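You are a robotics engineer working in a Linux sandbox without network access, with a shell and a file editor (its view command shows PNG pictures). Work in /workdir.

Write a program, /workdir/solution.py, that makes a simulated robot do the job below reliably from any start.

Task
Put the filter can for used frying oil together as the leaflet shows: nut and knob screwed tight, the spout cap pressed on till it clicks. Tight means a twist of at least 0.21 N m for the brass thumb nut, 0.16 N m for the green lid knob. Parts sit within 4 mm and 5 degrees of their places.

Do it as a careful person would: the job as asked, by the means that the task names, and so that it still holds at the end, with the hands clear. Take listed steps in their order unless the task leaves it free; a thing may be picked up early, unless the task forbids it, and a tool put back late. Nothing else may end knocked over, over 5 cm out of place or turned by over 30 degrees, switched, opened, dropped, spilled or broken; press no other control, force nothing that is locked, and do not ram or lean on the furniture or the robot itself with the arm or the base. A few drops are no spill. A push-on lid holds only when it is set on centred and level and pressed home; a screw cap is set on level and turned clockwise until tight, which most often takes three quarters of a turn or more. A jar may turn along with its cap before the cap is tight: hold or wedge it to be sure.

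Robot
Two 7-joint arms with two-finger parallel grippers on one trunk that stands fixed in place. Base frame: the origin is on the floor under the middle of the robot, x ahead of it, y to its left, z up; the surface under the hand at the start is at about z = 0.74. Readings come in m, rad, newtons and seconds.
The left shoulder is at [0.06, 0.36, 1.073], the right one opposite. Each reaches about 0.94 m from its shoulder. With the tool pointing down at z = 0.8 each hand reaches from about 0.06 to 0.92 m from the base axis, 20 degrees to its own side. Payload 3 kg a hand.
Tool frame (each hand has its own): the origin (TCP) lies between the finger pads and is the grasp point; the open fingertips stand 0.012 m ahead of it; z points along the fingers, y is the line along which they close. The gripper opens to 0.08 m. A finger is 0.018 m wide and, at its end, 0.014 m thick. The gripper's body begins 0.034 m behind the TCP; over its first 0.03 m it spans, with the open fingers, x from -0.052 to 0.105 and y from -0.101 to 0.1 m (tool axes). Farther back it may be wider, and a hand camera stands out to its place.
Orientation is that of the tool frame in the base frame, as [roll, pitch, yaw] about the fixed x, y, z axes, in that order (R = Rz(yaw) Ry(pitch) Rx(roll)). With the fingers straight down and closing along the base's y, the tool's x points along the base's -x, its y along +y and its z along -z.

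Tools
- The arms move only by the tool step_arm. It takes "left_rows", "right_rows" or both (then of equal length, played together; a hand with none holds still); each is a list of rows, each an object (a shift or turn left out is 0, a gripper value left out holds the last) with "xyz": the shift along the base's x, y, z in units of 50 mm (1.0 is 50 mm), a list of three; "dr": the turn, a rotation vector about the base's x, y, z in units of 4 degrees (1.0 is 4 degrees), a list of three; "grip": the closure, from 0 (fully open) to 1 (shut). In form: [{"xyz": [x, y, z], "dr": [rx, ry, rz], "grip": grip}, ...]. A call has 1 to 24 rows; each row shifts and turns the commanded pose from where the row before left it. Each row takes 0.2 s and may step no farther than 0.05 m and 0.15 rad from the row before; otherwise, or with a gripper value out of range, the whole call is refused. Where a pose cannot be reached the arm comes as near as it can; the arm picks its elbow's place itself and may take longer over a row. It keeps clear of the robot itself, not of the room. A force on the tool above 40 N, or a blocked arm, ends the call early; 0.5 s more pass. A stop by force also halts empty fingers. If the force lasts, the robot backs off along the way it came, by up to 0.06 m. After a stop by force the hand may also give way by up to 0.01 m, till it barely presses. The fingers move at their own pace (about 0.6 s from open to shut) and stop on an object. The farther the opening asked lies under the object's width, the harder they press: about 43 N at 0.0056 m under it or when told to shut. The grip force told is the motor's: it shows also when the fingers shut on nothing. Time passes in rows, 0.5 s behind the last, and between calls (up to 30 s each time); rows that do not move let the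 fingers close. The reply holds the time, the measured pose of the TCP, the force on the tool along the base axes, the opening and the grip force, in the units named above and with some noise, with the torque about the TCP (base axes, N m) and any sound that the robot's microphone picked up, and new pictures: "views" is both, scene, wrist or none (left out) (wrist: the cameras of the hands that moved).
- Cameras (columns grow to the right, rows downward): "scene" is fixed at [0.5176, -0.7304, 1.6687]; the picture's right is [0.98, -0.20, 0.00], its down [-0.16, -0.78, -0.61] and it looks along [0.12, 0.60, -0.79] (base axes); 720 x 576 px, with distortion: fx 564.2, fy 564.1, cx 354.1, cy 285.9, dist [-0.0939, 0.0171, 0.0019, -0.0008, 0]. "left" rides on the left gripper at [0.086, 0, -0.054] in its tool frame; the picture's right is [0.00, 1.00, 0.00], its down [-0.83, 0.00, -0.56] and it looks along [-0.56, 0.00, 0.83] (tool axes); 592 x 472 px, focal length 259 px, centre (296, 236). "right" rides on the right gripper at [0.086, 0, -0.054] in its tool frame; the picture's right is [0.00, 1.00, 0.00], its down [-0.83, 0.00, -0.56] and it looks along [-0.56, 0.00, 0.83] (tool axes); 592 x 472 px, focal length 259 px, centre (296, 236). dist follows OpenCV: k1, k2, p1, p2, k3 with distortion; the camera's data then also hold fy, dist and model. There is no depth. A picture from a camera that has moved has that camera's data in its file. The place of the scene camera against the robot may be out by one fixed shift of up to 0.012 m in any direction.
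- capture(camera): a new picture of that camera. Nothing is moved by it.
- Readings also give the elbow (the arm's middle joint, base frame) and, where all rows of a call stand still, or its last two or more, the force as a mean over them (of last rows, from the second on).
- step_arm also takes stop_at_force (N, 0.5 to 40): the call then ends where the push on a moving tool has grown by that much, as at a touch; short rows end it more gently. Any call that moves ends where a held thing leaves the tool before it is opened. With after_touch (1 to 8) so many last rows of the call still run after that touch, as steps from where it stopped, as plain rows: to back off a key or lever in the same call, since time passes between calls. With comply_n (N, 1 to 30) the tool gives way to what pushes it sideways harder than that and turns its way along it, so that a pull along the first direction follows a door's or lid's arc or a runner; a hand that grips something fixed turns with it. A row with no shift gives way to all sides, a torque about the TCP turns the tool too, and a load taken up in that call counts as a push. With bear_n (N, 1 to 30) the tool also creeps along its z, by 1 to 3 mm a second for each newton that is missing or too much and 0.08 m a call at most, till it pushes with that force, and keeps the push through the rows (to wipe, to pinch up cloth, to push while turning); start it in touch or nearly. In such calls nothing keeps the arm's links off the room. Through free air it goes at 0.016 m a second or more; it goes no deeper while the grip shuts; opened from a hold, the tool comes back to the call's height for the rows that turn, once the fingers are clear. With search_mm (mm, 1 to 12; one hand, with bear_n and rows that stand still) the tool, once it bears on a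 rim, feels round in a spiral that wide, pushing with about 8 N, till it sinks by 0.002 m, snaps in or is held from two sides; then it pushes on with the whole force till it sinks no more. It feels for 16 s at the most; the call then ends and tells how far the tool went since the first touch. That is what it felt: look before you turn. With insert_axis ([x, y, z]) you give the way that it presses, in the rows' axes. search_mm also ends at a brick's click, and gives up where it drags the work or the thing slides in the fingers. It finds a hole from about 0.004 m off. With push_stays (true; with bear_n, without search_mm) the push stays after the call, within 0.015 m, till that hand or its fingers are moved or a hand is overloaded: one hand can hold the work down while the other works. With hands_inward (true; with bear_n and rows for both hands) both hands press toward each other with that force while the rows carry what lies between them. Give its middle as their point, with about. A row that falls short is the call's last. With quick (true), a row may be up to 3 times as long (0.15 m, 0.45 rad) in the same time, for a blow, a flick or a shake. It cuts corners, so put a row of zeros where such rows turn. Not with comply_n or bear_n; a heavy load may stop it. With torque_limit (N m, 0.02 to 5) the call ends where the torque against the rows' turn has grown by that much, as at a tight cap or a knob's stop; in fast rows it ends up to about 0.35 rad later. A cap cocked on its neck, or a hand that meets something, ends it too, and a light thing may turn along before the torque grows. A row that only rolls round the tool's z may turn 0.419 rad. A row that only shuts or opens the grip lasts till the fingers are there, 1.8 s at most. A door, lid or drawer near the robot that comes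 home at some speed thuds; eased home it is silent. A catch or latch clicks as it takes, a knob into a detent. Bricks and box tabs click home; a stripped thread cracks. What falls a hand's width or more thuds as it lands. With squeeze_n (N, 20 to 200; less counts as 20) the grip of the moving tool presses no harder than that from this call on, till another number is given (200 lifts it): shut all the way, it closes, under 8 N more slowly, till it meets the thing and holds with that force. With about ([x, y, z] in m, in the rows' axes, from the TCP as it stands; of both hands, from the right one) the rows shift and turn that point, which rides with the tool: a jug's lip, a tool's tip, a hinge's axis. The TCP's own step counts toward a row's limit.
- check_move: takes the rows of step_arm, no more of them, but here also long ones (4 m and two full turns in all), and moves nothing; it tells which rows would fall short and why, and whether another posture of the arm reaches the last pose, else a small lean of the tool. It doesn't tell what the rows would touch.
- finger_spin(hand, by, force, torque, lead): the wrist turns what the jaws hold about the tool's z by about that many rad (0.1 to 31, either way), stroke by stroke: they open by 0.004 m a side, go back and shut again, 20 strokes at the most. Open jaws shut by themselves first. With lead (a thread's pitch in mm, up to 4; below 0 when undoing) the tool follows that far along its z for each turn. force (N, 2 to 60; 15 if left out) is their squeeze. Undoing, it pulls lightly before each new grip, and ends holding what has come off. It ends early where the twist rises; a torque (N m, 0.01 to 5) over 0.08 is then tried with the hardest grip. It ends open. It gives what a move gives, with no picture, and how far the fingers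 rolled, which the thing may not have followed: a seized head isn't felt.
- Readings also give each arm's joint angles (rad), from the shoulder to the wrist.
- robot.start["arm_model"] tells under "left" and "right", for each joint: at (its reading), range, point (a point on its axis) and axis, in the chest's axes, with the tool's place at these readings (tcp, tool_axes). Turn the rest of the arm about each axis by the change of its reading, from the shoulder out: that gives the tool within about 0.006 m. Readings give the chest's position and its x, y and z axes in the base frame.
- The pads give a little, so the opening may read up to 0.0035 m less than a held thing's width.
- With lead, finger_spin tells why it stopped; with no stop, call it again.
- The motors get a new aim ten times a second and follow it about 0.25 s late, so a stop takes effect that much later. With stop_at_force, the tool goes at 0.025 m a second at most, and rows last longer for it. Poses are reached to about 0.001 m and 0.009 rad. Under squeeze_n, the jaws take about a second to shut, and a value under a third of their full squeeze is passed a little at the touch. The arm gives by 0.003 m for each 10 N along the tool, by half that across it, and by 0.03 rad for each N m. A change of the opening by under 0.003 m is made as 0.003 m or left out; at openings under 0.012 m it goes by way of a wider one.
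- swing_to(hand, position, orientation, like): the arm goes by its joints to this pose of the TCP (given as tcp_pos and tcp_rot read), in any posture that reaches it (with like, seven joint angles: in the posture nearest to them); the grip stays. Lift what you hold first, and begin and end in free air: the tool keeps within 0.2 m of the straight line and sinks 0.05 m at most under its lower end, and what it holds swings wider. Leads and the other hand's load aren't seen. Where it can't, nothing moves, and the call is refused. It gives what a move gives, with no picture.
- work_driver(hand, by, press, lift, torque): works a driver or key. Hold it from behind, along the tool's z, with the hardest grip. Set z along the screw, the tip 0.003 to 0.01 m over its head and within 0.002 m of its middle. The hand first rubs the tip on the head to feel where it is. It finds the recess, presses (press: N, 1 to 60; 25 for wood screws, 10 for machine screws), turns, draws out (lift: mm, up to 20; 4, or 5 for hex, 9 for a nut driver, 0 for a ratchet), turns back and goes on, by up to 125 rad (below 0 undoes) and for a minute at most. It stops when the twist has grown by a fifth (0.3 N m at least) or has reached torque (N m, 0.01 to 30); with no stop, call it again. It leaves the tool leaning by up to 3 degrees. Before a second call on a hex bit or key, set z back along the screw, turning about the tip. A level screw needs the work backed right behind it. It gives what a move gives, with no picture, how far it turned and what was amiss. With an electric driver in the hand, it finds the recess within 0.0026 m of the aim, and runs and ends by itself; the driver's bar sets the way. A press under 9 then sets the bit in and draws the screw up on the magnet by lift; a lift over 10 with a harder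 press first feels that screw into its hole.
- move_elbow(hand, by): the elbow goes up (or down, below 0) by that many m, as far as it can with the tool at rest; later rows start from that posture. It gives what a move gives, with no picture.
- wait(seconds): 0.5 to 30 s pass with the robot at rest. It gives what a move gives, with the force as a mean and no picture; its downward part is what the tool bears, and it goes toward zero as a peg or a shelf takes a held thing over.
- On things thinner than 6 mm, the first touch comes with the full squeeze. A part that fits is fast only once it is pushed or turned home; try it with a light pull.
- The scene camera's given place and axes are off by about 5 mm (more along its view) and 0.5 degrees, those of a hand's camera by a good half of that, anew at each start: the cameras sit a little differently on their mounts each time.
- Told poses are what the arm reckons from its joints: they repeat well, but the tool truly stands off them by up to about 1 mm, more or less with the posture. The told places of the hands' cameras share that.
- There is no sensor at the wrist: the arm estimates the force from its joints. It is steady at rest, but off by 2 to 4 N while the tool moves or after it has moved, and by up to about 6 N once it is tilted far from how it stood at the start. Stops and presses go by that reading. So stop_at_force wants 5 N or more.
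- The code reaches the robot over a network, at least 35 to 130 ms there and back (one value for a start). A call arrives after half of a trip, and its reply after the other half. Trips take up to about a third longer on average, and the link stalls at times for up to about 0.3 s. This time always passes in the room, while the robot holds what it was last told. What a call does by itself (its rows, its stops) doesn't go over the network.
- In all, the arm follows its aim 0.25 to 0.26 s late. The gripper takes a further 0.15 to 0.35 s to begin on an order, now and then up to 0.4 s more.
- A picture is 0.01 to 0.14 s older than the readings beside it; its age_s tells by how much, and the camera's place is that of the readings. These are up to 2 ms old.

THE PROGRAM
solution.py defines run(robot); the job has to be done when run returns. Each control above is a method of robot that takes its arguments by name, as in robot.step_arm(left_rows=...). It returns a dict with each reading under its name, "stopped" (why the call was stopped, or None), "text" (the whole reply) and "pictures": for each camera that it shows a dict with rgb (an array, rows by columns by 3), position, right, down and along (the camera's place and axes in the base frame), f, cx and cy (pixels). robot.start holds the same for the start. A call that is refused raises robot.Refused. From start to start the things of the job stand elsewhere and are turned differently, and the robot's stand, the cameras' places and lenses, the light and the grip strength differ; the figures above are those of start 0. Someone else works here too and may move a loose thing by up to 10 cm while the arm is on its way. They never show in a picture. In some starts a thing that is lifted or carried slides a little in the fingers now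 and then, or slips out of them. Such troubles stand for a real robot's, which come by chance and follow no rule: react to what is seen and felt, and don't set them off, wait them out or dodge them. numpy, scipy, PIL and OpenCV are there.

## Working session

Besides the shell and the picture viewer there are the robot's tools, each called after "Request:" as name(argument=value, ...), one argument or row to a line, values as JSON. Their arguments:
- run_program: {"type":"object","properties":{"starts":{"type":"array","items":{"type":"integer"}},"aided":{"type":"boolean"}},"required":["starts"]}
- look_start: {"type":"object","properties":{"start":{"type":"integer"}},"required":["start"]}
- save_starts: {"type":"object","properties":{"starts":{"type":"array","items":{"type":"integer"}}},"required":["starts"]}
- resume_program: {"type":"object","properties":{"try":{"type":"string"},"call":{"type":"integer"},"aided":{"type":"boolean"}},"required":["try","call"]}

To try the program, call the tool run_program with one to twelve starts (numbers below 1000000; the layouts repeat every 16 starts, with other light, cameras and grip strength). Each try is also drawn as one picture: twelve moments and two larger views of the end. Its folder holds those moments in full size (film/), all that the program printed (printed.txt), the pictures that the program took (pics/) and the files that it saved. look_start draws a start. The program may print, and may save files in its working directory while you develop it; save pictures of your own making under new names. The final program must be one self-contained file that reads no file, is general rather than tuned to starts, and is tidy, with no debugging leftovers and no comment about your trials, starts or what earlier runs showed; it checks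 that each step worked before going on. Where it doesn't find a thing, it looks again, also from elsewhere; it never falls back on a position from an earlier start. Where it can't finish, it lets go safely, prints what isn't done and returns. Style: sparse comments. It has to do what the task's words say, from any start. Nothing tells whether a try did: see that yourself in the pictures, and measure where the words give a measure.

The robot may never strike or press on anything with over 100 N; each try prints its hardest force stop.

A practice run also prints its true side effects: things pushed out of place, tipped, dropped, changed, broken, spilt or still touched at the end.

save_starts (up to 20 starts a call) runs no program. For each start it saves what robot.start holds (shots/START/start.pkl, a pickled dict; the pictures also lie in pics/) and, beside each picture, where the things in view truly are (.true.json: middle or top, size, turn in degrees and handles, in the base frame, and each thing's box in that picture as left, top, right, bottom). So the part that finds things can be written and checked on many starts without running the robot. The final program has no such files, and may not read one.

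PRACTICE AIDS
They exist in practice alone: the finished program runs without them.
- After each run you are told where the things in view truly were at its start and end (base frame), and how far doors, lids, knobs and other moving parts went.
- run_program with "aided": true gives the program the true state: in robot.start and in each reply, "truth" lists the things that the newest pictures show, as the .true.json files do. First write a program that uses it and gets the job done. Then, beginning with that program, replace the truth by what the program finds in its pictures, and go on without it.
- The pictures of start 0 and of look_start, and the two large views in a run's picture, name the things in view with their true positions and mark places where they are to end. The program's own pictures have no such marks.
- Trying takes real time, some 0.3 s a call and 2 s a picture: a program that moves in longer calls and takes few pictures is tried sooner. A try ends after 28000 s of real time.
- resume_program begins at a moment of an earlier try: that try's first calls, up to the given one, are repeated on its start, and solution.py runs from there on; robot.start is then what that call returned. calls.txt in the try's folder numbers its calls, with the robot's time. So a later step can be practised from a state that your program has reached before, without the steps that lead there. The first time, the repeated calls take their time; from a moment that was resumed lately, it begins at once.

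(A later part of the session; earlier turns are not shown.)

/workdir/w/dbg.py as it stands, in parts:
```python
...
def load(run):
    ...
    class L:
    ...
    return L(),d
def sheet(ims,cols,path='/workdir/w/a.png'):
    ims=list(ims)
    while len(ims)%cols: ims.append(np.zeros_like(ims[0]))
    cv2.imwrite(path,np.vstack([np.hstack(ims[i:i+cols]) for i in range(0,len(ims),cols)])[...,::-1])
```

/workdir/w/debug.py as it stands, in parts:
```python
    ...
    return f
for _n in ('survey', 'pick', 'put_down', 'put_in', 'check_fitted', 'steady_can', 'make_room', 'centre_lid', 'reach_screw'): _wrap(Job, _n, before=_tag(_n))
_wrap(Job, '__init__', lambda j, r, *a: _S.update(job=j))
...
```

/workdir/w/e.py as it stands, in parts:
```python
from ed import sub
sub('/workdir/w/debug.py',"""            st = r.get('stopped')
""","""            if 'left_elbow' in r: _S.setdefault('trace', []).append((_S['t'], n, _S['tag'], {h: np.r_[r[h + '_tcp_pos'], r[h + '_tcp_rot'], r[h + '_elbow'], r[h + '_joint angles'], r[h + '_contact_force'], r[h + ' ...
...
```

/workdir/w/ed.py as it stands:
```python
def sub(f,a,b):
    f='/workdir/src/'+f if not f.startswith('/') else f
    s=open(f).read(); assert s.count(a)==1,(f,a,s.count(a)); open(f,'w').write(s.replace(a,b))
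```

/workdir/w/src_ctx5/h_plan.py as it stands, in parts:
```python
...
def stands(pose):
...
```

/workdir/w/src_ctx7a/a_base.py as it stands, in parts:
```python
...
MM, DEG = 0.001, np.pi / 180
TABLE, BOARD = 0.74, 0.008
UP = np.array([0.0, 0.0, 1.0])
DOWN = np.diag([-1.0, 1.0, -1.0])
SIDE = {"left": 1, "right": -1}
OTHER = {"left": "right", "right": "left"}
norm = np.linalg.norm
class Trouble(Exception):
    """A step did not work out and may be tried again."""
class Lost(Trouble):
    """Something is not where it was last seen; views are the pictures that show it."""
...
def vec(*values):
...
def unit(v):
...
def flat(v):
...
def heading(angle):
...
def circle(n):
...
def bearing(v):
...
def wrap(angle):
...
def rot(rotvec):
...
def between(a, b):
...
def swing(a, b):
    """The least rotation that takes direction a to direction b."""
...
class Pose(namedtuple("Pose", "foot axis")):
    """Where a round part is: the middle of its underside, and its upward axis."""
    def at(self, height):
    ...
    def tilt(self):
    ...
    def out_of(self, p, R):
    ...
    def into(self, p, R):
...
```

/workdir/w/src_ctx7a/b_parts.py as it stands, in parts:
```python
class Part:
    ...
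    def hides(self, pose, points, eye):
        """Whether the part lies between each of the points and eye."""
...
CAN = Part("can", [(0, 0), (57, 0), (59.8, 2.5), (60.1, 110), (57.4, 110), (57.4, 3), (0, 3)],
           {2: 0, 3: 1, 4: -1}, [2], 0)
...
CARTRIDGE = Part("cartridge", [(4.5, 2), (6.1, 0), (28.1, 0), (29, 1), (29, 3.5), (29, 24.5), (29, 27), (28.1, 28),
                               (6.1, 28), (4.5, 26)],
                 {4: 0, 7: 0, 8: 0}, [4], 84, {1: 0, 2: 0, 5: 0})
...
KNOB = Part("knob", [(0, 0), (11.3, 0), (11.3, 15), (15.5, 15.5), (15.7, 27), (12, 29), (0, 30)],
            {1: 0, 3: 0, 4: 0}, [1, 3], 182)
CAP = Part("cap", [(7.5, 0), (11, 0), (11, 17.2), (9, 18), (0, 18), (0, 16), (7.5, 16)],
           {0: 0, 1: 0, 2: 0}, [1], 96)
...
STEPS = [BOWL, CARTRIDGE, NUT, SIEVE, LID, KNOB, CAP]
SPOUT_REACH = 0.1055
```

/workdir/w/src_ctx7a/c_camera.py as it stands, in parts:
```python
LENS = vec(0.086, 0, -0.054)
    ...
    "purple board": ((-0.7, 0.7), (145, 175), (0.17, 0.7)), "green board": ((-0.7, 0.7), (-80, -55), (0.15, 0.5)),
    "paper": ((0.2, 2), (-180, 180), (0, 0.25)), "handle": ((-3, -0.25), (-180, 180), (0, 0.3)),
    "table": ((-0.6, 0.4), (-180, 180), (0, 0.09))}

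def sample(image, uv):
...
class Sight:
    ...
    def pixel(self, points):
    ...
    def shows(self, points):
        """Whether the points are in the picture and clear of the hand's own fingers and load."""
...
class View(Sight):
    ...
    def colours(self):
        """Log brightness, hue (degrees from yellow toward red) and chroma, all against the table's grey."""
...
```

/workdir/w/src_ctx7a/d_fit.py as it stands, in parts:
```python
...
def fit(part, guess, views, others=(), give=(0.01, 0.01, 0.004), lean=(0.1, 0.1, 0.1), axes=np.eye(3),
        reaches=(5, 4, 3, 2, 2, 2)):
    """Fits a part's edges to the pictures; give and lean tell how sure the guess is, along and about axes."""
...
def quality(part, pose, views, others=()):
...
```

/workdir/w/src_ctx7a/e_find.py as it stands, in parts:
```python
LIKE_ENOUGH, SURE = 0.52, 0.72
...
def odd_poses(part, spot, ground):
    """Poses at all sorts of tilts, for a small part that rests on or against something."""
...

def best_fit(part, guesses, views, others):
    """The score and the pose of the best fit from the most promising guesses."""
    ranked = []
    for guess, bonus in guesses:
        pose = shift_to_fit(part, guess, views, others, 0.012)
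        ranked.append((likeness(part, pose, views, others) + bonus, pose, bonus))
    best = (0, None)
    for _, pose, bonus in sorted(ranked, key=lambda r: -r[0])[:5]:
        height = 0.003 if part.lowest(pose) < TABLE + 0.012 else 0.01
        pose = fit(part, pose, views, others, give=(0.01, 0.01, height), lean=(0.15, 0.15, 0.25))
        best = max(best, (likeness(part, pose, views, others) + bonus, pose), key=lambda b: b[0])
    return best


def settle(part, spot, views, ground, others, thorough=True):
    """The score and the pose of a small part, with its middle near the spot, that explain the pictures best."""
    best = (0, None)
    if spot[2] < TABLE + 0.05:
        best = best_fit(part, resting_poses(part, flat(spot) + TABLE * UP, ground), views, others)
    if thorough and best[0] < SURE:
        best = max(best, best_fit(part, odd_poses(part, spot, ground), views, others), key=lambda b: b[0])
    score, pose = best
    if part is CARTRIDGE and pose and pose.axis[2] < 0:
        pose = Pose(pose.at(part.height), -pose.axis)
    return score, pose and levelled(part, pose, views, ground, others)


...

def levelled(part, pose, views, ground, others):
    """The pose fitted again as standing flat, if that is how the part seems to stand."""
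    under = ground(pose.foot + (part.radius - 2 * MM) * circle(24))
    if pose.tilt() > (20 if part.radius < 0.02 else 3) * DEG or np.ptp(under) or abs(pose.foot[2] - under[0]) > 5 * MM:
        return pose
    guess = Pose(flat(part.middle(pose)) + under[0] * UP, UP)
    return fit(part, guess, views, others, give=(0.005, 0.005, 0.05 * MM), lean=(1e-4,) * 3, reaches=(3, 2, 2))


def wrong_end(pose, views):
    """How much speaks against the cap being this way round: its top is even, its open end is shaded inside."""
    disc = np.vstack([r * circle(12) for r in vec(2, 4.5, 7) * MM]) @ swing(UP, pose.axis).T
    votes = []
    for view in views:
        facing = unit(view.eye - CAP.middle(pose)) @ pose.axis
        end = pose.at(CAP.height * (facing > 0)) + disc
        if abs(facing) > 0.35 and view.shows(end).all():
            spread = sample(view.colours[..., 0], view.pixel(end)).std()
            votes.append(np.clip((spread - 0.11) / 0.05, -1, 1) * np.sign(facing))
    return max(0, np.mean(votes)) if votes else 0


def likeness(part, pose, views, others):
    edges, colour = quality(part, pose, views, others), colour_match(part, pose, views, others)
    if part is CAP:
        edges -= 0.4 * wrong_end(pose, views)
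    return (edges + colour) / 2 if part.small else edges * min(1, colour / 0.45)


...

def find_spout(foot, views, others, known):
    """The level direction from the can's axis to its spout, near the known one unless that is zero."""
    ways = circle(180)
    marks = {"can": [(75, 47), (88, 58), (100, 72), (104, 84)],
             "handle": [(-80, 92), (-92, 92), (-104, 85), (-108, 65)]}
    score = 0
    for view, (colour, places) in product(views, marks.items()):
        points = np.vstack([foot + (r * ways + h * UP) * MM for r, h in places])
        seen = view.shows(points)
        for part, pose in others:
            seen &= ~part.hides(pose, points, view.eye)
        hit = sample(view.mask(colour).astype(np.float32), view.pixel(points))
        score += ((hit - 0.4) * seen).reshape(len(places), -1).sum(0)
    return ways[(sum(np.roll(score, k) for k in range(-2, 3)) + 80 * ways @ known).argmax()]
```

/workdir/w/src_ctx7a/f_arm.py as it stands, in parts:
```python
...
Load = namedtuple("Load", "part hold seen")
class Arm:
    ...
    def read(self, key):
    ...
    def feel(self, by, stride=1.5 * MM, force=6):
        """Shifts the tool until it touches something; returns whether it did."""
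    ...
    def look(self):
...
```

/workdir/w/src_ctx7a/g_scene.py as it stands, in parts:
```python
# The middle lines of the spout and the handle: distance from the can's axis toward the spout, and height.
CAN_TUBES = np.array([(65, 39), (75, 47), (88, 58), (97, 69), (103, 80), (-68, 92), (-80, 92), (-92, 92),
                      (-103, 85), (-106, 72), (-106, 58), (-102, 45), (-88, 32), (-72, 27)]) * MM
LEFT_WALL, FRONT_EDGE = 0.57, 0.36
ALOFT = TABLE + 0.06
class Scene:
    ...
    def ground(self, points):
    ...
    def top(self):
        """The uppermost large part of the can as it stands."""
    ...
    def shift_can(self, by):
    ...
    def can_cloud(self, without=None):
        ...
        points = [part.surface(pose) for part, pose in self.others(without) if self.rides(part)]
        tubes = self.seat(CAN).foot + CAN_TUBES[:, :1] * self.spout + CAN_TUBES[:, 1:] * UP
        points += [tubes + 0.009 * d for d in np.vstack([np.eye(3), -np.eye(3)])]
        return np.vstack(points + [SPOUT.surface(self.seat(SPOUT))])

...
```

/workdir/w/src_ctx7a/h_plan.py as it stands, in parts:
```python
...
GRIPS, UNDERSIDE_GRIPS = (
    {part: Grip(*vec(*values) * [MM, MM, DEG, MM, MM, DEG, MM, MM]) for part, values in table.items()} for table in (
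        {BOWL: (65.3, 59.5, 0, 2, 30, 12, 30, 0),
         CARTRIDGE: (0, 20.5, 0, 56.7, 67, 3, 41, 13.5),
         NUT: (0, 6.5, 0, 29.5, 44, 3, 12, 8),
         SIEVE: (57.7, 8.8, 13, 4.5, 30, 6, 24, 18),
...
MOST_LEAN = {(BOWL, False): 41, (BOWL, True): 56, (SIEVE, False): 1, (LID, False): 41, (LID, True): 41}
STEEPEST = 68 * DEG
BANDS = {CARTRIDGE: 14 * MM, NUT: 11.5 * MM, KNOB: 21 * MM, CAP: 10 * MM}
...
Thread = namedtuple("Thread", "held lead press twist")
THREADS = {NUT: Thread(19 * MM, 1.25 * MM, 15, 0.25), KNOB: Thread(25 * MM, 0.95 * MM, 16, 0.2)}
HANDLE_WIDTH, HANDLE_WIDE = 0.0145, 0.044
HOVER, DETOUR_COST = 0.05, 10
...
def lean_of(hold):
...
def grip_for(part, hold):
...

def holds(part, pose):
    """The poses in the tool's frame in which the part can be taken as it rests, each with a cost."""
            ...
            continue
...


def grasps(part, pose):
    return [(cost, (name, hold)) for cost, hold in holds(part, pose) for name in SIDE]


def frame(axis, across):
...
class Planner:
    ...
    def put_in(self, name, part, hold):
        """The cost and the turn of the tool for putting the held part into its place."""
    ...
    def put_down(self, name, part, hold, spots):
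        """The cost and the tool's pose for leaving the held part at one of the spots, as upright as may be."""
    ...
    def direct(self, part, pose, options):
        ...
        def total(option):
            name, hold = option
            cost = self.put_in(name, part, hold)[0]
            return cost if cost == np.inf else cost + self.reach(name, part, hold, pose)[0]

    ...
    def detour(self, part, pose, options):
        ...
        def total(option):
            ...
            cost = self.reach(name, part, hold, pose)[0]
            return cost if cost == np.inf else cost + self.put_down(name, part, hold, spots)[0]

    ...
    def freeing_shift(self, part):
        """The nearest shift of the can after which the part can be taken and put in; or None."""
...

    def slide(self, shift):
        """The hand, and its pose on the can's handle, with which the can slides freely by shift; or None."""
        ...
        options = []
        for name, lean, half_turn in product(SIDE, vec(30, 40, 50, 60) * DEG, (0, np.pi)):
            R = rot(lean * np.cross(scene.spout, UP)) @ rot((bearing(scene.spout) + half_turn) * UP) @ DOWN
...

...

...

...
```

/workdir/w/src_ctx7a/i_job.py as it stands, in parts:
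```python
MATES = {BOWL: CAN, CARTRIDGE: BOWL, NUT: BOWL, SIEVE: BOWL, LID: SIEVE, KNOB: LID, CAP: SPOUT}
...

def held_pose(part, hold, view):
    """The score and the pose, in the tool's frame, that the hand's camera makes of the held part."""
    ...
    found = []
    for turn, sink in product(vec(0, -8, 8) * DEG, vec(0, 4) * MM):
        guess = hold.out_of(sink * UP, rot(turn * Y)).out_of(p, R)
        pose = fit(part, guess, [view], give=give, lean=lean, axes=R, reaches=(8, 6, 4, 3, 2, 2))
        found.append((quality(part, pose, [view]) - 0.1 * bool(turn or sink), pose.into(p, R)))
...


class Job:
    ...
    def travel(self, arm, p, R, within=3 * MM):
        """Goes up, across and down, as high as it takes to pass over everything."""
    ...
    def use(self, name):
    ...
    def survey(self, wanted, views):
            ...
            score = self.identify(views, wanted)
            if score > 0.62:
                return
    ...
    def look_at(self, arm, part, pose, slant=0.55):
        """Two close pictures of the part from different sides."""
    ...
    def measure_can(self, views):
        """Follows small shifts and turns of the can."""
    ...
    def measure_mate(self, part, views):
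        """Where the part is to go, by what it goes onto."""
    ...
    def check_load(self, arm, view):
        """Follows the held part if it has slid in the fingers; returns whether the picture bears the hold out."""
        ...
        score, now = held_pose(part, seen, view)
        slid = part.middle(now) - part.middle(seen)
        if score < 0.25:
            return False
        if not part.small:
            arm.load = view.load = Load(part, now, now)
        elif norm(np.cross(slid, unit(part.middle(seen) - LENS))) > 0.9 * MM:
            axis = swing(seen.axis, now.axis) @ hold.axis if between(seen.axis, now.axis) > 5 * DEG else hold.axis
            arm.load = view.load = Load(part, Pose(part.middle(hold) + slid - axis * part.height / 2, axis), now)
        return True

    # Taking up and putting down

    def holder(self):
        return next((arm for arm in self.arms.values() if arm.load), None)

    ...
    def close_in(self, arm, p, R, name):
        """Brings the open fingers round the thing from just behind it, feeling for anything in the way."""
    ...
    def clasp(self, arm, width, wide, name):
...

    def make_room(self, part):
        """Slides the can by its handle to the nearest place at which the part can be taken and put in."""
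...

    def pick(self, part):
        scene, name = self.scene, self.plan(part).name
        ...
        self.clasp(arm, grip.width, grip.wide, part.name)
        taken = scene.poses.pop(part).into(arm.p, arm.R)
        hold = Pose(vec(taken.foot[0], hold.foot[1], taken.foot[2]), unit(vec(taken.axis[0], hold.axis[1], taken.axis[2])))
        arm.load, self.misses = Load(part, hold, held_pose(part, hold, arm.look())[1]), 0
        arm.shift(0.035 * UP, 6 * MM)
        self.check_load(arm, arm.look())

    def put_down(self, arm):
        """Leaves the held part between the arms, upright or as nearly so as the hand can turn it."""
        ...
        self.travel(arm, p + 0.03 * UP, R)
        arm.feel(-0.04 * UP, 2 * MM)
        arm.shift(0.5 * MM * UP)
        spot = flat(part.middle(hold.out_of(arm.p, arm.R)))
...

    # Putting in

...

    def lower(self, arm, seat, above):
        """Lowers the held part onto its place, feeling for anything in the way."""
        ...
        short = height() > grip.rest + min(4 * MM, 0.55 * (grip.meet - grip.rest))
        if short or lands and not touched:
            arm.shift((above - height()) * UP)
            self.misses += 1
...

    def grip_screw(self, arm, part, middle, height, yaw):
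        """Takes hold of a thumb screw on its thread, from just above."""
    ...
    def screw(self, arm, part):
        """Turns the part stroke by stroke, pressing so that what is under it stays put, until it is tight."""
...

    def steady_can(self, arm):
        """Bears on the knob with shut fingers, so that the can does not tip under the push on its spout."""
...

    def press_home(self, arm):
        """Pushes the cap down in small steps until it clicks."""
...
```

```bash
cd /workdir && grep -h END runs/031_*/dbg.txt | cut -c1-260; grep -h strokes runs/031_*/dbg.txt | cut -c20-; grep -h -c "CENTRE_LID" runs/031_*/dbg.txt | xargs; grep -h "REACH_SCREW" runs/031_*/dbg.txt | wc -l; grep -h -E "^\S+ \S+ \S+ \S+ (STOP|  >>)" runs/031_*/dbg.txt | cut -d']' -f2- | sed 's/row [0-9]*/row/' | sort | uniq -c
```

```text
[1643 c818 v126 r1601] END bowl [ 2.2 -0.3 -0. ] 0 | cartridge [ 2.2 -0.3 -0. ] 0 | nut [ 2.2 -0.3 -0. ] 0 | sieve [ 0.2 -0.3 -0.5] 0 | lid [ 0.2 -0.3 -0.5] 0 | knob [ 0.2 -0.3  0. ] 0 | cap [ 1.4 -0.8 -0. ] 0 cpu 225 elbow y max 0.4249
[1272 c639 v91 r1333] END bowl [ 0.9  0.7 -0. ] 0 | cartridge [ 0.9 -0.3 -0. ] 0 | nut [ 0.9  0.7 -0. ] 0 | sieve [-0.1  0.7 -0.5] 0 | lid [-0.1  0.7 -0.5] 0 | knob [-0.1  0.7  0. ] 0 | cap [ 0.4  0.3 -0. ] 0 cpu 204 elbow y max 0.4351
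[1383 c691 v97 r1502] END bowl [ 1.   0.7 -0. ] 0 | cartridge [ 1.   0.7 -0. ] 0 | nut [ 1.   0.7 -0. ] 0 | sieve [ 0.   0.7 -0.5] 0 | lid [ 0.   0.7 -0.5] 0 | knob [0.  0.7 0. ] 0 | cap [ 0.7 -0.7 -0. ] 0 cpu 197 elbow y max 0.463
[1180 c609 v85 r1516] END bowl [ 1.   0.7 -0. ] 0 | cartridge [ 1.  -0.3 -0. ] 0 | nut [ 1.   0.7 -0. ] 0 | sieve [-1.   0.7 -0.5] 0 | lid [-0.   0.7 -0.5] 0 | knob [-0.   0.7  0. ] 0 | cap [ 0.3  0.3 -0. ] 0 cpu 190 elbow y max 0.4151
[2292 c1083 v181 r2215] END bowl [ 0.9  0.7 -0. ] 0 | cartridge [-0.1  0.7 -0. ] 0 | nut [ 0.9  0.7 -0. ] 0 | sieve [-0.1 -0.3 -0.5] 0 | lid [-0.1 -0.3 -0.5] 0 | knob [-0.1 -0.3  0. ] 0 | cap [-0.4 -0.5 -0. ] 0 cpu 337 elbow y max 0.496
[1027 c558 v73 r1044] END bowl [ 0.9  0.7 -0. ] 0 | cartridge [ 0.9  0.7 -0. ] 0 | nut [ 0.9  0.7 -0. ] 0 | sieve [ 0.9  0.7 -0.5] 0 | lid [-0.1  0.7 -0.5] 0 | knob [-0.1  0.7  0. ] 0 | cap [ 0.4 -0.7 -0. ] 0 cpu 58 elbow y max 0.4229
[906 c311 v92 r1208] END bowl [245.   72.7 -80. ] 0 | cartridge [-123.  -188.3  -76. ] 0 | nut [-113.  -301.3 -104. ] 0 | sieve [  44.  -238.3 -128.5] 0 | lid [  14.   341.7 -148.5] 8 | knob [-226.  -105.3 -182. ] 0 | cap [-177.9 -441.8  -96. ] 0 cpu 380 elbow
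[1991 c725 v190 r2671] END bowl [-100.9  371.7  270. ] 0 | cartridge [-100.9  370.7  270. ] 0 | nut [-100.9  371.7  277. ] 0 | sieve [ 108.1 -392.3 -128.5] 0 | lid [-124.9  109.7 -151.5] 5 | knob [-108.9 -335.3 -174. ] 0 | cap [ 148.4 -237.5  -96. ] 0 cpu 635 
[1400 c693 v103 r1653] END bowl [ 0.9 -0.3 -0. ] 0 | cartridge [ 0.9  0.7 -0. ] 0 | nut [ 0.9 -0.3 -0. ] 0 | sieve [-1.1  0.7 -0.5] 0 | lid [-0.1  0.7 -0.5] 0 | knob [-0.1  0.7  0. ] 0 | cap [-0.3 -0.4 -0. ] 0 cpu 269 elbow y max 0.4248
[1700 c854 v127 r1910] END bowl [ 2.  -0.3 -0. ] 0 | cartridge [ 2.  -0.3 -0. ] 0 | nut [ 2.  -0.3 -0. ] 0 | sieve [ 3.  -0.3 -0.5] 0 | lid [ 4.  -0.3 -0.5] 0 | knob [ 4.  -0.3  0. ] 0 | cap [-214.7 -295.7  -62. ] 0 cpu 259 elbow y max 0.436
[1270 c621 v83 r1271] END bowl [ 1.   0.7 -0. ] 0 | cartridge [-0.   1.7 -0. ] 0 | nut [ 1.   0.7 -0. ] 0 | sieve [-0.  -0.3 -0.5] 0 | lid [-0.  -0.3 -0.5] 0 | knob [-0.  -0.3  0. ] 0 | cap [ 0.1 -0.8 -0. ] 0 cpu 87 elbow y max 0.47
[1185 c622 v84 r1307] END bowl [ 0.9 -0.3 -0. ] 0 | cartridge [ 0.9 -0.3 -0. ] 0 | nut [ 0.9 -0.3 -0. ] 0 | sieve [-0.1 -0.3 -0.5] 0 | lid [-0.1 -0.3 -0.5] 0 | knob [-0.1 -0.3  0. ] 0 | cap [-1.4 -0.5 -0. ] 0 cpu 109 elbow y max 0.4151
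   strokes L0.02 L0.02 L-0.03 L0.01 L-0.04 L0.02 L0.00 L-0.01 L-0.03 L0.04 s0.36 s0.16 s0.10 s0.20 s0.22 s0.32
]   strokes L-0.03 L-0.05 L-0.04 L-0.02 L0.13 s0.25 s0.29
   strokes L-0.01 L0.04 L-0.01 L-0.03 L0.03 L-0.01 L-0.02 L-0.10 L0.00 L0.13 s0.26 s0.26
   strokes L0.03 L-0.03 L0.01 L0.01 L0.14 s0.31 s0.24
   strokes L0.03 L0.01 L-0.01 L-0.03 L-0.02 L-0.03 L0.01 L0.00 L0.03 L0.19 s0.18 s0.27 s0.29
6]   strokes L0.00 L0.04 L0.03 L0.02 L0.07 s0.31 s0.23
   strokes L0.00 L-0.04 L-0.01 L0.01 L0.01 L0.02 L-0.01 L0.00 L0.13 s0.23 s0.26 s0.30
]   strokes L0.01 L-0.02 L0.03 L-0.01 L0.14 s0.29 s0.18 s0.31
]   strokes L0.00 L0.00 L0.00 L-0.07 L0.00 L-0.02 L-0.01 L0.03 L0.11 s0.03 L0.17 s0.33 s0.35
14]   strokes L0.04 L-0.04 L-0.02 L0.02 L0.18 s0.38 s0.10 s0.12 s0.17 s0.35
   strokes L-0.03 L-0.02 L0.03 L0.03 L-0.06 L0.02 L0.04 L0.02 L0.11 s0.21 s0.30 s0.34
   strokes L0.03 L-0.02 L-0.03 L0.02 L0.13 s0.31 s0.35
]   strokes L0.03 L0.00 L-0.04 L0.02 L-0.01 L-0.04 L0.03 L-0.06 L0.03 L0.11 s0.25 s0.21 s0.14 s0.23 s0.37
8]   strokes L-0.01 L-0.05 L-0.02 L-0.03 L0.06 s0.28 s0.20
]   strokes L0.01 L0.02 L-0.02 L-0.01 L0.00 L0.01 L-0.03 L-0.09 L0.09 L0.08 s0.33 s0.20 s0.12 s0.32
5]   strokes L-0.01 L-0.01 L-0.03 L-0.01 L0.11 s0.17 s0.36 s0.27
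   strokes L-0.03 L-0.03 L0.02 L0.03 L0.00 L-0.04 L0.03 L-0.02 L0.24 s0.20 s0.34 s0.39
   strokes L-0.10 L0.02 L0.00 L0.04 L0.13 s0.30 s0.27
   strokes L-0.07 L-0.03 L0.00 L0.05 L-0.06 L-0.01 L0.00 L-0.04 L0.29 s0.18 s0.34 s0.30
4]   strokes L0.01 L0.00 L0.00 L-0.04 L0.15 s0.39 s0.33
1 1 1 1 1 1 0 0 1 0 1 1
9
      9    >> heard: snap
      8    >> heard: thud
      1    >> heard: thud, thud
      6  STOP stopped in row (left hand): the held thing left the tool; the commanded pose is now the measured one
      7  STOP stopped in row (right hand): the held thing left the tool; the commanded pose is now the measured one
```

```bash
cd /workdir && awk '/PICK CAP/{f=1} f' runs/031_start21/dbg.txt | cut -c1-200 | head -60; awk '/PICK KNOB/{f=1} f' runs/031_start26/dbg.txt | cut -c1-200 | head -24;  head -24 runs/031_start21/dbg.txt | cut -c1-230
```

```text
[1692 c832 v134 r1719] PICK CAP
[1692 c832 v134 r1723]   plan right lean 35 cost 14.8
[1712 c838 v136 r1734]   level lid [651.  -27.  896.2] err [0.  0.  0.7] tilt 0.0/0 q [0.74, 0.67]
[1712 c838 v136 r1734]   spout 94 91.0
[1712 c838 v136 r1735]   level spout [649.1  78.7 831.2] at [649.1  78.7 839.7] tilt 0.1 q [0.41, 0.43]
[1739 c847 v138 r1750]   loose err [-0.5 -0.3 -0. ] tilt 0.0/0 q [0.83, 0.85]
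[1739 c847 v138 r1754] MAKE_ROOM CAP
[1739 c847 v138 r1793]   shift [ 0. 30.  0.]
[1780 c852 v140 r1817]   level lid [651.2 -27.5 894.8] err [ 0.1 -0.5 -0.7] tilt 0.2/0 q [0.77, 0.7]
[1780 c852 v140 r1817]   spout 90 91.0
[1798 c861 v140 r1829]   clasp 13.8
[1803 c864 v140 r1836] !! Lost the can had to be moved for the cap ['pick', 'plan', '__init__'] op 13.8
[1803 c864 v140 r1836] SURVEY CAP
[1814 c868 v140 r1842]   MOVED can [0.649, -0.03, 0.795] -> [0.651, -0.001, 0.795] tilt 0 yaw -89.0 -90.0
[1842 c884 v146 r1863]   spout 100 90.0
[1842 c884 v146 r1865]    0.84 lid err [-0.5 -1.   0.5] tilt 0.0/0 | cap err [-0.6  0.2  0. ] tilt 0.0/0
[1842 c884 v146 r1865] PICK CAP
[1842 c884 v146 r1869] MAKE_ROOM CAP
[1842 c884 v146 r1897]   shift [ 0. 30.  0.]
[1883 c889 v148 r1915]   level lid [652.6  -0.1 895.3] err [-0.3 -1.1 -0.2] tilt 0.2/0 q [0.82, 0.74]
[1883 c889 v148 r1915]   spout 86 90.0
[1906 c902 v148 r1927]   clasp 13.9
[1910 c905 v148 r1933] !! Lost the can had to be moved for the cap ['pick', 'plan', '__init__'] op 13.9
[1910 c905 v148 r1933] SURVEY CAP
[1921 c909 v148 r1938]   MOVED can [0.651, -0.001, 0.795] -> [0.653, 0.028, 0.795] tilt 0 yaw -90.0 -94.0
[1940 c918 v151 r1948]   elbow right [ 140. -295. 1383.]
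[1946 c922 v152 r1951]   elbow right [ 274.9 -286.  1307.9]
[1952 c926 v153 r1955]   elbow right [  31.  -419.8 1393.1]
[1954 c928 v154 r1959]   spout -116 86.0
[1954 c928 v154 r1962]    0.83 lid err [ 0.1 -0.5  0.5] tilt 0.0/0 | cap err [-1.  -0.1 -0. ] tilt 0.0/0
[1954 c928 v154 r1962] PICK CAP
[1954 c928 v154 r1965]   plan right lean 35 cost 14.7
[1975 c933 v156 r1975]   level lid [654.4  27.8 894.5] err [-0.6 -0.2 -1. ] tilt 0.0/0 q [0.72, 0.71]
[1975 c933 v156 r1975]   spout -124 86.0
[1975 c933 v156 r1975] !! Lost the spout is not where it was ['measure_mate', 'measure_level', 'check_seen', '__init__'] op 13.9
[1975 c933 v156 r1975] SURVEY CAP
[1981 c935 v156 r1977]   elbow right [  40.9 -400.9 1395.9]
[2014 c953 v161 r1996]   elbow right [  31.  -439.1 1389. ]
[2016 c955 v162 r2002]   spout 90 86.0
[2016 c955 v162 r2004]    0.84 lid err [-0.1 -0.6  0.5] tilt 0.0/0 | cap err [-0.5 -0.1 -0. ] tilt 0.0/0
[2016 c955 v162 r2004] PICK CAP
[2016 c955 v162 r2008]   plan right lean 35 cost 14.7
[2033 c957 v162 r2015]   elbow right [  42.2 -420.7 1392.9]
[2044 c962 v164 r2022]   level lid [654.6  28.7 895.8] err [-0.4  0.7  0.3] tilt 0.2/0 q [0.75, 0.72]
[2044 c962 v164 r2022]   spout 90 86.0
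[2044 c962 v164 r2022]   level spout [660.6 133.5 831.5] at [660.6 133.5 840. ] tilt 0.0 q [0.55, 0.45]
[2051 c964 v164 r2025]   elbow left [  39.  414. 1394.]
[2058 c967 v164 r2028]   elbow right [ 302.2 -233.9 1252.2]
[2071 c972 v165 r2034]   elbow right [ 330.  -229.  1201.9]
[2072 c973 v166 r2036]   loose err [-0.7 -0.2 -0.1] tilt 0.0/0 q [0.78, 0.79]
[2072 c973 v166 r2040]   plan right lean 35 cost 14.8
[2086 c977 v167 r2047]   loose err [-0.6  0.  -0.1] tilt 0.0/0 q [0.73, 0.82, 0.69]
[2096 c985 v169 r2054]   load hold [-4.7  0.   6.1] 35.0 seen [-4.2  0.   7. ] 34.2 true [-3.8 -0.8  6.3] tilt 0.1/0 q 0.68 op 20.8 F 33.1
[2096 c985 v169 r2054] PUT_IN RIGHT
[2096 c985 v169 r2054] PUT_DOWN RIGHT
[2115 c989 v169 r2072]   elbow right [ 122.  -194.9 1347.9]
[2130 c995 v169 r2082] PICK CAP
[2130 c995 v169 r2083]   plan left lean -30 cost 3.3
[2137 c997 v169 r2086]   elbow right [  40.1 -407.1 1396.2]
[2156 c1004 v170 r2095]   elbow left [ 184.9  201.  1329.1]
[880 c436 v67 r1162] PICK KNOB
[880 c436 v67 r1163]   plan right lean -25 cost 15.4
[902 c443 v69 r1185]   loose err [-0.7 -0.3  0.3] tilt 77.2/77 q [0.58, 0.47]
[902 c443 v69 r1187]   plan right lean -20 cost 15.2
[917 c445 v69 r1192]   elbow right [ 294.  -424.2 1291.9]
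[922 c448 v70 r1195]   loose err [-0.7 -0.1  0.2] tilt 78.7/77 q [0.57, 0.45, 0.54]
[929 c454 v70 r1198] !! Lost the fingers met something on their way to the knob ['fit_part', 'pick', 'close_in', '__init__'] op 25.2
[929 c454 v70 r1198] SURVEY KNOB
[974 c475 v76 r1229]   spout 90 86.0
[974 c475 v76 r1245]    0.7 lid err [ 0.3 -0.7  0.5] tilt 0.0/0 | cap err [ 0.5 -0.3  0. ] tilt 0.0/0 | knob err [ 0.5  1.6 -0.8] tilt 86.0/77
[974 c475 v76 r1245] PICK KNOB
[974 c475 v76 r1246]   plan right lean -30 cost 16.1
[1009 c481 v78 r1273]   loose err [-0.4  0.  -0.4] tilt 79.9/77 q [0.61, 0.43]
[1009 c481 v78 r1274]   plan right lean -25 cost 16.3
[1024 c483 v78 r1279]   elbow right [ 288.1 -427.9 1296. ]
[1028 c486 v79 r1282]   loose err [-0.4  0.2 -0.2] tilt 80.4/77 q [0.58, 0.45, 0.54]
[1042 c499 v81 r1292]   load hold [ 3.9  0.  15.8] -24.9 seen [ 5.4 -0.  14.5] -26.6 true [ 3.2 -0.3 15.6] tilt 80.4/77 q 0.53 op 30.5 F 33.0
[1042 c499 v81 r1292] PUT_IN RIGHT
[1042 c499 v81 r1292] PUT_DOWN RIGHT
[1063 c506 v81 r1310] PICK KNOB
[1063 c506 v81 r1311]   plan left lean 0 cost 1.5
[1087 c513 v82 r1327]   elbow left [ 235.1  239.  1320.9]
[1088 c514 v83 r1329]   loose err [-0.2 -0.4  0.1] tilt 0.0/0 q [0.56, 0.56]
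[1088 c514 v83 r1329]   plan left lean 0 cost 1.5
[0 c0 v0 r0] SURVEY BOWL
[36 c20 v6 r24]   calib 0.82 [-3.3 -3.5  5.6] [-0.5  0.1  0. ]
[36 c20 v6 r25]   calib 0.85 [ 1.4 -1.5 -2.7] [-0.3  0.2 -0.1]
[36 c20 v6 r62]   spout 90 90.0
[36 c20 v6 r70]    0.68 sieve err [0.1 0.2 0.5] tilt 0.0/0 | lid err [ 0.2 -0.5  0.5] tilt 0.0/0 | can err [0.7 0.8 0. ] tilt 0.0/0 | bowl err [ 1.2 -0.2  1.1] tilt 0.4/0 | cartridge err [ 0.4 -0.2 -0. ] tilt 0.0/0 | knob err [ 0.
[36 c20 v6 r70] PICK BOWL
[36 c20 v6 r70]   plan left lean 0 cost 0.0
[74 c26 v7 r88]   elbow left [ 295.  309. 1294.]
[75 c27 v8 r95]   loose err [0.4 0.1 0.4] tilt 0.1/0 q [0.8, 0.8]
[75 c27 v8 r95]   plan left lean 0 cost 0.0
[83 c31 v9 r100]   loose err [ 0.2 -0.  -0. ] tilt 0.2/0 q [0.8, 0.74, 0.73]
[97 c44 v11 r112]   load hold [-0.6 65.3 31.1] 0.0 seen [-1.4 64.3 31.3] 0.0 true [-0.9 63.3 46.2] tilt 0.3/2 q 0.12 op 1.9 F 32.7
[97 c44 v11 r112] PUT_IN LEFT
[100 c45 v11 r114] STOP stopped in row 12 (left hand): the held thing left the tool; the commanded pose is now the measured one
[100 c45 v11 r114]   >> heard: thud
[100 c45 v11 r114] !! Lost the bowl slipped out of the fingers ['travel', 'follow', 'step', '__init__'] op 1.9
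[100 c45 v11 r114] SURVEY BOWL
[136 c64 v17 r213]   spout 90 93.0
[136 c64 v17 r238]    0.64 sieve err [-0.7  0.1  0.5] tilt 0.0/0 | can err [0.3 0.9 0. ] tilt 0.0/0 | lid err [ 0.  -0.5  0.5] tilt 0.0/0 | bowl err [ 1.4 -0.3 -0.5] tilt 0.7/0 | cartridge err [-0.1  0.1 -0. ] tilt 0.0/0 | knob er
[136 c64 v17 r238] PICK BOWL
[136 c64 v17 r239]   plan left lean 0 cost 0.0
[174 c70 v19 r264]   loose err [-0.2 -0.1  0.3] tilt 0.2/0 q [0.78, 0.79]
[174 c70 v19 r265]   plan left lean 0 cost 0.0
[183 c74 v20 r270]   loose err [-0.3 -0.2  0. ] tilt 0.2/0 q [0.77, 0.76, 0.7]
```

```bash
cd /workdir && cat > /tmp/e1.py <<'EOF'
import sys,re; sys.path.insert(0,'/workdir/w')
from ed import sub
def cut(f,a,b,new=''):
    p='/workdir/src/'+f; s=open(p).read(); i=s.index(a); j=s.index(b,i) if b else len(s); open(p,'w').write(s[:i]+new+s[j:])
# (a) spout
cut('e_find.py','def find_spout',None,'''def find_spout(foot, views, others, known):
    """The level direction from the can's axis to its spout, near the known one unless that is zero."""
    ways, score = circle(360), 0
    for view, (line, bright) in product(views, ((SPOUT_LINE, 1), (HANDLE_LINE, -1))):
        points = foot + line[:, :1, None] * ways + line[:, 1:, None] * UP
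        aside = unit(np.cross(np.gradient(points, axis=0), view.eye - points))
        a, b, c, d = (bright * sample(view.colours[..., 0], view.pixel(points + s * aside)) for s in vec(-12, -4, 4, 12) * MM)
        points = points.reshape(-1, 3)
        seen = view.shows(points)
        for part, pose in others:
            seen &= ~part.hides(pose, points, view.eye)
        score += (np.clip(np.minimum(b - a, c - d), 0, 0.5) * seen.reshape(a.shape)).sum(0)
    return ways[(sum(np.roll(score, k) for k in range(-2, 3)) + 30 * ways @ known).argmax()]
''')
cut('g_scene.py','# The middle lines','LEFT_WALL, FRONT')
sub('b_parts.py','''SPOUT_REACH = 0.1055
''','''SPOUT_REACH = 0.1055
# The middle lines of the spout and the handle: distance from the can's axis toward the spout, and height.
SPOUT_LINE = np.array([(65, 39), (75, 47), (88, 58), (97, 69), (103, 80)]) * MM
HANDLE_LINE = np.array([(-68, 92), (-80, 92), (-92, 92), (-103, 85), (-106, 72), (-106, 58), (-102, 45), (-88, 32),
                        (-72, 27)]) * MM
''')
sub('g_scene.py','''        tubes = self.seat(CAN).foot + CAN_TUBES[:, :1] * self.spout + CAN_TUBES[:, 1:] * UP
''','''        tubes = self.seat(CAN).foot + np.vstack([SPOUT_LINE, HANDLE_LINE]) @ [self.spout, UP]
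''')
sub('c_camera.py',''', "handle": ((-3, -0.25), (-180, 180), (0, 0.3)),
    "table": ((-0.6, 0.4), (-180, 180), (0, 0.09))}''','''}''')
# (b) levelled before scoring
sub('e_find.py','def best_fit(part, guesses, views, others):','def best_fit(part, guesses, views, ground, others):')
sub('e_find.py','''lean=(0.15, 0.15, 0.25))
''','''lean=(0.15, 0.15, 0.25))
        pose = levelled(part, pose, views, ground, others)
''')
sub('e_find.py','ground), views, others)\n','ground), views, ground, others)\n')
sub('e_find.py','odd_poses(part, spot, ground), views, others)','odd_poses(part, spot, ground), views, ground, others)')
sub('e_find.py','    return score, pose and levelled(part, pose, views, ground, others)','    return score, pose')
cut('e_find.py','def levelled','def wrong_end','''def levelled(part, pose, views, ground, others):
    """The pose fitted again as standing flat on one end, if that is how the part seems to stand."""
    middle, axis = part.middle(pose), np.sign(pose.axis[2]) * UP
    under = ground(middle + (part.radius - 2 * MM) * circle(24))
    level = flat(middle) + (under[0] + part.height / 2) * UP
    if between(axis, pose.axis) > (20 if part.radius < 0.02 else 3) * DEG or np.ptp(under) or middle[2] > level[2] + 5 * MM:
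        return pose
    guess = Pose(level - part.height / 2 * axis, axis)
    return fit(part, guess, views, others, give=(0.005, 0.005, 0.05 * MM), lean=(1e-4,) * 3, reaches=(3, 2, 2))


''')
# (c) slides
sub('i_job.py','''    for turn, sink in product(vec(0, -8, 8) * DEG, vec(0, 4) * MM):
        guess = hold.out_of(sink * UP, rot(turn * Y)).out_of(p, R)
''','''    for turn, sink in product(vec(0, -8, 8) * DEG, vec(0, 4, 8, 12, 16) * MM):
        guess = hold.out_of(sink * downward(R), rot(turn * Y)).out_of(p, R)
''')
sub('i_job.py','''def held_pose(''','''def downward(R):
    """The way in which a held part slides between the pads, in the tool's frame."""
    return unit(R[2] * [-1, 0, -1])


def held_pose(''')
cut('i_job.py','''        slid = part.middle(now) - part.middle(seen)''','''    # Taking up''','''        if score < 0.25:
            return False
        # One picture tells little of a small part's distance, so only its shift across the line of sight counts.
        across, down = unit(np.cross(Y, part.middle(seen) - LENS)), downward(arm.R)
        slid, share = (part.middle(now) - part.middle(seen)) @ across, down @ across
        if not part.small:
            arm.load = view.load = Load(part, now, now)
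        elif abs(slid) > 1.3 * MM and abs(share) > 0.3:
            axis = swing(seen.axis, now.axis) @ hold.axis if between(seen.axis, now.axis) > 9 * DEG else hold.axis
            arm.load = view.load = Load(part, Pose(part.middle(hold) + slid / share * down - axis * part.height / 2, axis), now)
        return True

''')
sub('i_job.py','''        taken = scene.poses.pop(part).into(arm.p, arm.R)
        hold = Pose(vec(taken.foot[0], hold.foot[1], taken.foot[2]), unit(vec(taken.axis[0], hold.axis[1], taken.axis[2])))
''','''        taken = pinched(part, scene.poses.pop(part).into(arm.p, arm.R))
        hold = Pose(vec(taken.foot[0], pinched(part, hold).foot[1], taken.foot[2]), taken.axis)
''')
sub('i_job.py','''        self.check_load(arm, arm.look())

''','''        if not self.check_load(arm, arm.look()) or norm(part.middle(arm.load.hold) - part.middle(hold)) > 4.5 * MM:
            scene.poses[part] = pose
            self.set_down(arm)
            raise Trouble(f"the {part.name} slides in the fingers")

''')
cut('i_job.py','''        arm.feel(-0.04 * UP, 2 * MM)
''','''    # Putting in''','''        spot = flat(part.middle(hold.out_of(p, R)))
        scene.poses[part] = Pose(spot + scene.ground(spot[None])[0] * UP, UP)
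        self.set_down(arm)

    def set_down(self, arm):
        part, hold, _ = arm.load
        arm.feel(-0.04 * UP, 2 * MM)
        arm.shift(0.5 * MM * UP)
        arm.grip(grip_for(part, hold).wide)
        arm.shift(-(HOVER if part.small else 2 * HOVER) * arm.R[:, 2])

''')
# (f) slanted grips
cut('h_plan.py','def holds(','def grasps(','''def pinched(part, hold):
    """The hold once the fingers have shut, which turns the part until it lies flat against their pads."""
    slope = np.sign(hold.foot[1]) * np.tan(grip_for(part, hold).roll) * Y
    return hold.out_of(0 * UP, swing(hold.axis, unit(unit(hold.axis * [1, 0, 1]) + slope)))


def holds(part, pose):
    """The poses in the tool's frame in which the part can be taken as it rests, each with a cost."""
    for lean in np.arange(-180, 180, 5) * DEG:
        R, below = rot(lean * Y) @ DOWN, abs(lean) > np.pi / 2
        cost = 3 * abs(lean) if stands(pose) else 6 * abs(lean) + 8 * max(0, abs(lean) - STEEPEST)
        if abs(abs(lean) - pose.tilt()) > STEEPEST:
            continue
        if part.small and (not stands(pose) or abs(lean) > 36 * DEG):
            for back, along in product(vec(0, 3.5, 7) * MM, vec(0, 4) * MM):
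                toward_hand = (back + max(0, part.radius - 0.022)) * -R[:, 2] + along * np.sign(np.cos(lean)) * UP
                hold = Pose(0 * UP, UP).into(BANDS[part] * UP + toward_hand, R)
                yield cost + (back / 0.006) ** 2 + along / 0.004 + 3 * stands(pose), hold
        elif min(abs(lean), np.pi - abs(lean)) < MOST_LEAN.get((part, below), -1 if below else 36) * DEG:
            grip = (UNDERSIDE_GRIPS if below else GRIPS)[part]
            height = grip.tips + (10.5 * np.cos(lean) + 9 * abs(np.sin(lean)) * np.sign(np.cos(lean))) * MM
            # A rim that is far off may be taken aslant.
            slants = vec(0, 10, 20, 30) * DEG if grip.reach and stands(pose) else [0]
            for side, slant in product((1, -1) if grip.reach else (1,), slants):
                turn = rot(-side * (grip.roll + slant) * X) @ R
                yield cost + 12 * bool(slant) + 10 * slant, Pose(0 * UP, UP).into(vec(0, side * grip.reach, height), turn)


''')
sub('h_plan.py','cost = self.put_in(name, part, hold)[0]','cost = self.put_in(name, part, pinched(part, hold))[0]')
sub('h_plan.py','cost + self.put_down(name, part, hold, spots)[0]','cost + self.put_down(name, part, pinched(part, hold), spots)[0]')
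# (e) handle
cut('i_job.py','    def make_room(','    def pick(','''    def take_handle(self, arm, shift):
        """Grips the can's handle so that the can may then slide by shift."""
        aim = self.planner().slide(shift, [arm.name])
        if aim is None:
            raise Trouble("the can's handle is out of reach")
        _, p, R = aim
        arm.grip(HANDLE_WIDE)
        self.travel(arm, p - HOVER * R[:, 2], R)
        self.close_in(arm, p, R, "handle")
        self.clasp(arm, HANDLE_WIDTH, HANDLE_WIDE, "handle")

    def leave_handle(self, arm):
        arm.grip(HANDLE_WIDE)
        arm.shift(-HOVER * arm.R[:, 2])

    def make_room(self, part):
        """Slides the can by its handle to the nearest place at which the part can be taken and put in."""
        scene, planner = self.scene, self.planner()
        shift = planner.freeing_shift(part)
        if shift is None:
            raise Lost(f"neither hand can take the {part.name}")
        arm = self.use(planner.slide(shift)[0])
        arm.grip(0.08)
        self.measure_can(self.look_at(arm, scene.top(), scene.poses[scene.top()]))
        self.take_handle(arm, shift)
        start = arm.p
        arm.feel(shift, 5 * MM, 18)
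        scene.shift_can(arm.p - start)
        self.leave_handle(arm)

''')
sub('h_plan.py','def slide(self, shift):','def slide(self, shift, names=SIDE):')
sub('h_plan.py','product(SIDE, vec(30, 40, 50, 60) * DEG','product(names, vec(30, 40, 50, 60) * DEG')
cut('i_job.py','    def steady_can(','    def press_home(')
cut('i_job.py','''        if part is CAP:
            self.steady_can(''','    def lower(','''        if part is not CAP:
            return self.let_in(arm, views, above)
        # The other hand holds the can by its handle, so that it does not tip under the push on its spout.
        other = self.arms[OTHER[arm.name]]
        self.take_handle(other, 0 * UP)
        try:
            return self.let_in(arm, views, above)
        finally:
            self.leave_handle(other)

    def let_in(self, arm, views, above):
        """Brings the held part from above its place into it; returns False if it has shifted too far for that."""
        scene, part = self.scene, arm.load.part
        grip = GRIPS[part]
        views.append(arm.look())
        if not self.check_load(arm, views[-1]) or abs(lean_of(arm.load.hold)) > grip.lean + 2 * DEG:
            return False
        seat = self.measure_mate(part, views)
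        arm.sounds.clear()
        self.lower(arm, seat, above)
        if part in THREADS:
            scene.poses[part] = Pose(seat.at(grip.rest), UP)
            self.screw(arm, part)
            return True
        if part is CAP:
            self.press_home(arm)
        elif part is not CARTRIDGE:
            arm.shift(MM * UP)
        arm.grip(grip.wide)
        scene.poses[part] = seat
        arm.shift(0.04 * UP)
        return True

''')
# (d) thread caught
sub('i_job.py','''        if short or lands and not touched:
''','''        if (short or lands and not touched) and not (part in THREADS and self.has_caught(arm)):
''')
sub('i_job.py','''    def grip_screw(''','''    def has_caught(self, arm):
        """Lifts the held thumb screw a little; if what it goes onto comes along, lowers it again."""
        mate = MATES[arm.load.part]
        pose, start = self.scene.poses[mate], arm.p
        arm.shift(9 * MM * UP, 2 * MM)
        view = arm.look()
        lifted = max(quality(mate, Pose(pose.at(rise), UP), [view]) for rise in vec(4, 6, 8, 10) * MM)
        if lifted < quality(mate, pose, [view]):
            return False
        arm.feel(start - arm.p - 4 * MM * UP)
        return True

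    def grip_screw(''')
sub('i_job.py','if score > 0.62:','if score > LIKE_ENOUGH + 0.07:')
sub('h_plan.py','1.25 * MM, 15, 0.25), KNOB: Thread(25 * MM, 0.95 * MM, 16, 0.2)','1.25 * MM, 15, 0.26), KNOB: Thread(25 * MM, 0.95 * MM, 16, 0.21)')
sub('/workdir/w/debug.py',"'steady_can',","'take_handle', 'has_caught', 'set_down',")
EOF
python /tmp/e1.py && cd w && cat > t9.py <<'EOF'
from dbg import *
import itertools
errs=[]
for run in sorted(glob.glob('/workdir/runs/031_*'))[int(sys.argv[1])::2]:
    V,d=load(run.split('/')[-1]); L=d['log']; out=[]
    for tag,g in itertools.groupby(range(len(L)),key=lambda i:L[i]['tag']):
        g=list(g)
        if not tag.startswith(('survey','make_room','check_fitted cartridge','check_fitted left knob','check_fitted right knob','check_fitted left nut','check_fitted right nut')): continue
        g=g[:6]; t=next((L[i]['truth']['can'] for i in g if 'can' in L[i]['truth']),None)
        if not t or g[0]>130: continue
        views=[V[i] for i in g]; sc=views[0].scene; way=heading(np.radians(t['yaw']+180.)); foot=flat(np.array(t['centre']))+.0013*way+TABLE*UP
        covers=[(p,Pose(foot+p.seat*UP,UP)) for p in sc.fitted if not p.small]
        s=find_spout(foot,views,covers,0*UP); out.append(f"{tag[0]}{len(covers)}:{wrap(bearing(s)-bearing(way))/DEG:.0f}")
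    print(run[-7:],*out,flush=True)
EOF
(python t9.py 0 > /tmp/o0 2>&1 & python t9.py 1 > /tmp/o1 2>&1; wait; cat /tmp/o0 /tmp/o1)
```

```text
start16 s1:1 c2:2 s3:-170 s4:4 c4:1 m4:0 s4:1 s4:1
start18 s1:0 s2:-1 c2:2 c4:1 m4:0 s4:0
start21 s1:0 s1:0 s2:-1 s2:-1 s2:-1 c2:3 s4:0 s4:0
start24 s1:0 s1:0
start26 s1:0 s2:-1 c2:-1 s4:1 c4:0
start29 s1:0 c2:0 c4:1
start17 s1:0 c2:1 s3:1 c4:0 m4:1 s4:0
start19 s1:0 c2:0 c4:1
start23 s1:0 c2:1 c4:1
start25 s1:0 m2:1 s2:0 s2:0 m2:0 s2:0 s2:0
start28 s1:-1 c2:-3 s3:0 c4:-1 s4:-1 s4:-1 s4:-1
start31 s1:0 c2:-2 c4:1
```

```bash
cd /workdir/w && cat > t8.py <<'EOF'
from dbg import *
V,d=load('031_start16'); L=d['log']; g=[i for i in range(len(L)) if L[i]['tag']=='survey lid'][:6]; print(g)
views=[V[i] for i in g]; t=L[g[0]]['truth']['can']; print(t); sc=views[0].scene
way=heading(np.radians(t['yaw']+180.)); foot=flat(np.array(t['centre']))+.0013*way+TABLE*UP
covers=[(p,Pose(foot+p.seat*UP,UP)) for p in sc.fitted if not p.small]
import inspect
src=open('/workdir/src/e_find.py').read(); src=src[src.index('def find_spout'):].replace('    return ways[','    print(sum(np.roll(score, k) for k in range(-2, 3)).reshape(-1,10).max(1))\n    return ways['); exec(src)
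print(bearing(find_spout(foot,views,covers,0*UP))/DEG)
sheet([v.rgb[::-1,::-1] for v in views],3)
EOF
python t8.py
```

```text
[43, 44, 45, 46, 47, 48]
{'name': 'cream oil can', 'centre': [0.745, -0.07, 0.795], 'size': [0.232, 0.12, 0.11], 'yaw': -82.0, 'tilt': 0, 'foot_top_z': [0.74, 0.85]}
[ 4.24  3.57  3.28  1.73  3.21  4.1   5.62  2.68 12.18 18.1  19.36  8.17  2.42  1.96  3.07  3.13  2.25  4.09  3.62  7.79  7.17  0.97  2.33  4.75  4.54  4.12 10.19 10.5  19.82 17.64  8.24  4.43  3.94  4.16  3.78  3.92]
-72.00000000000001
```

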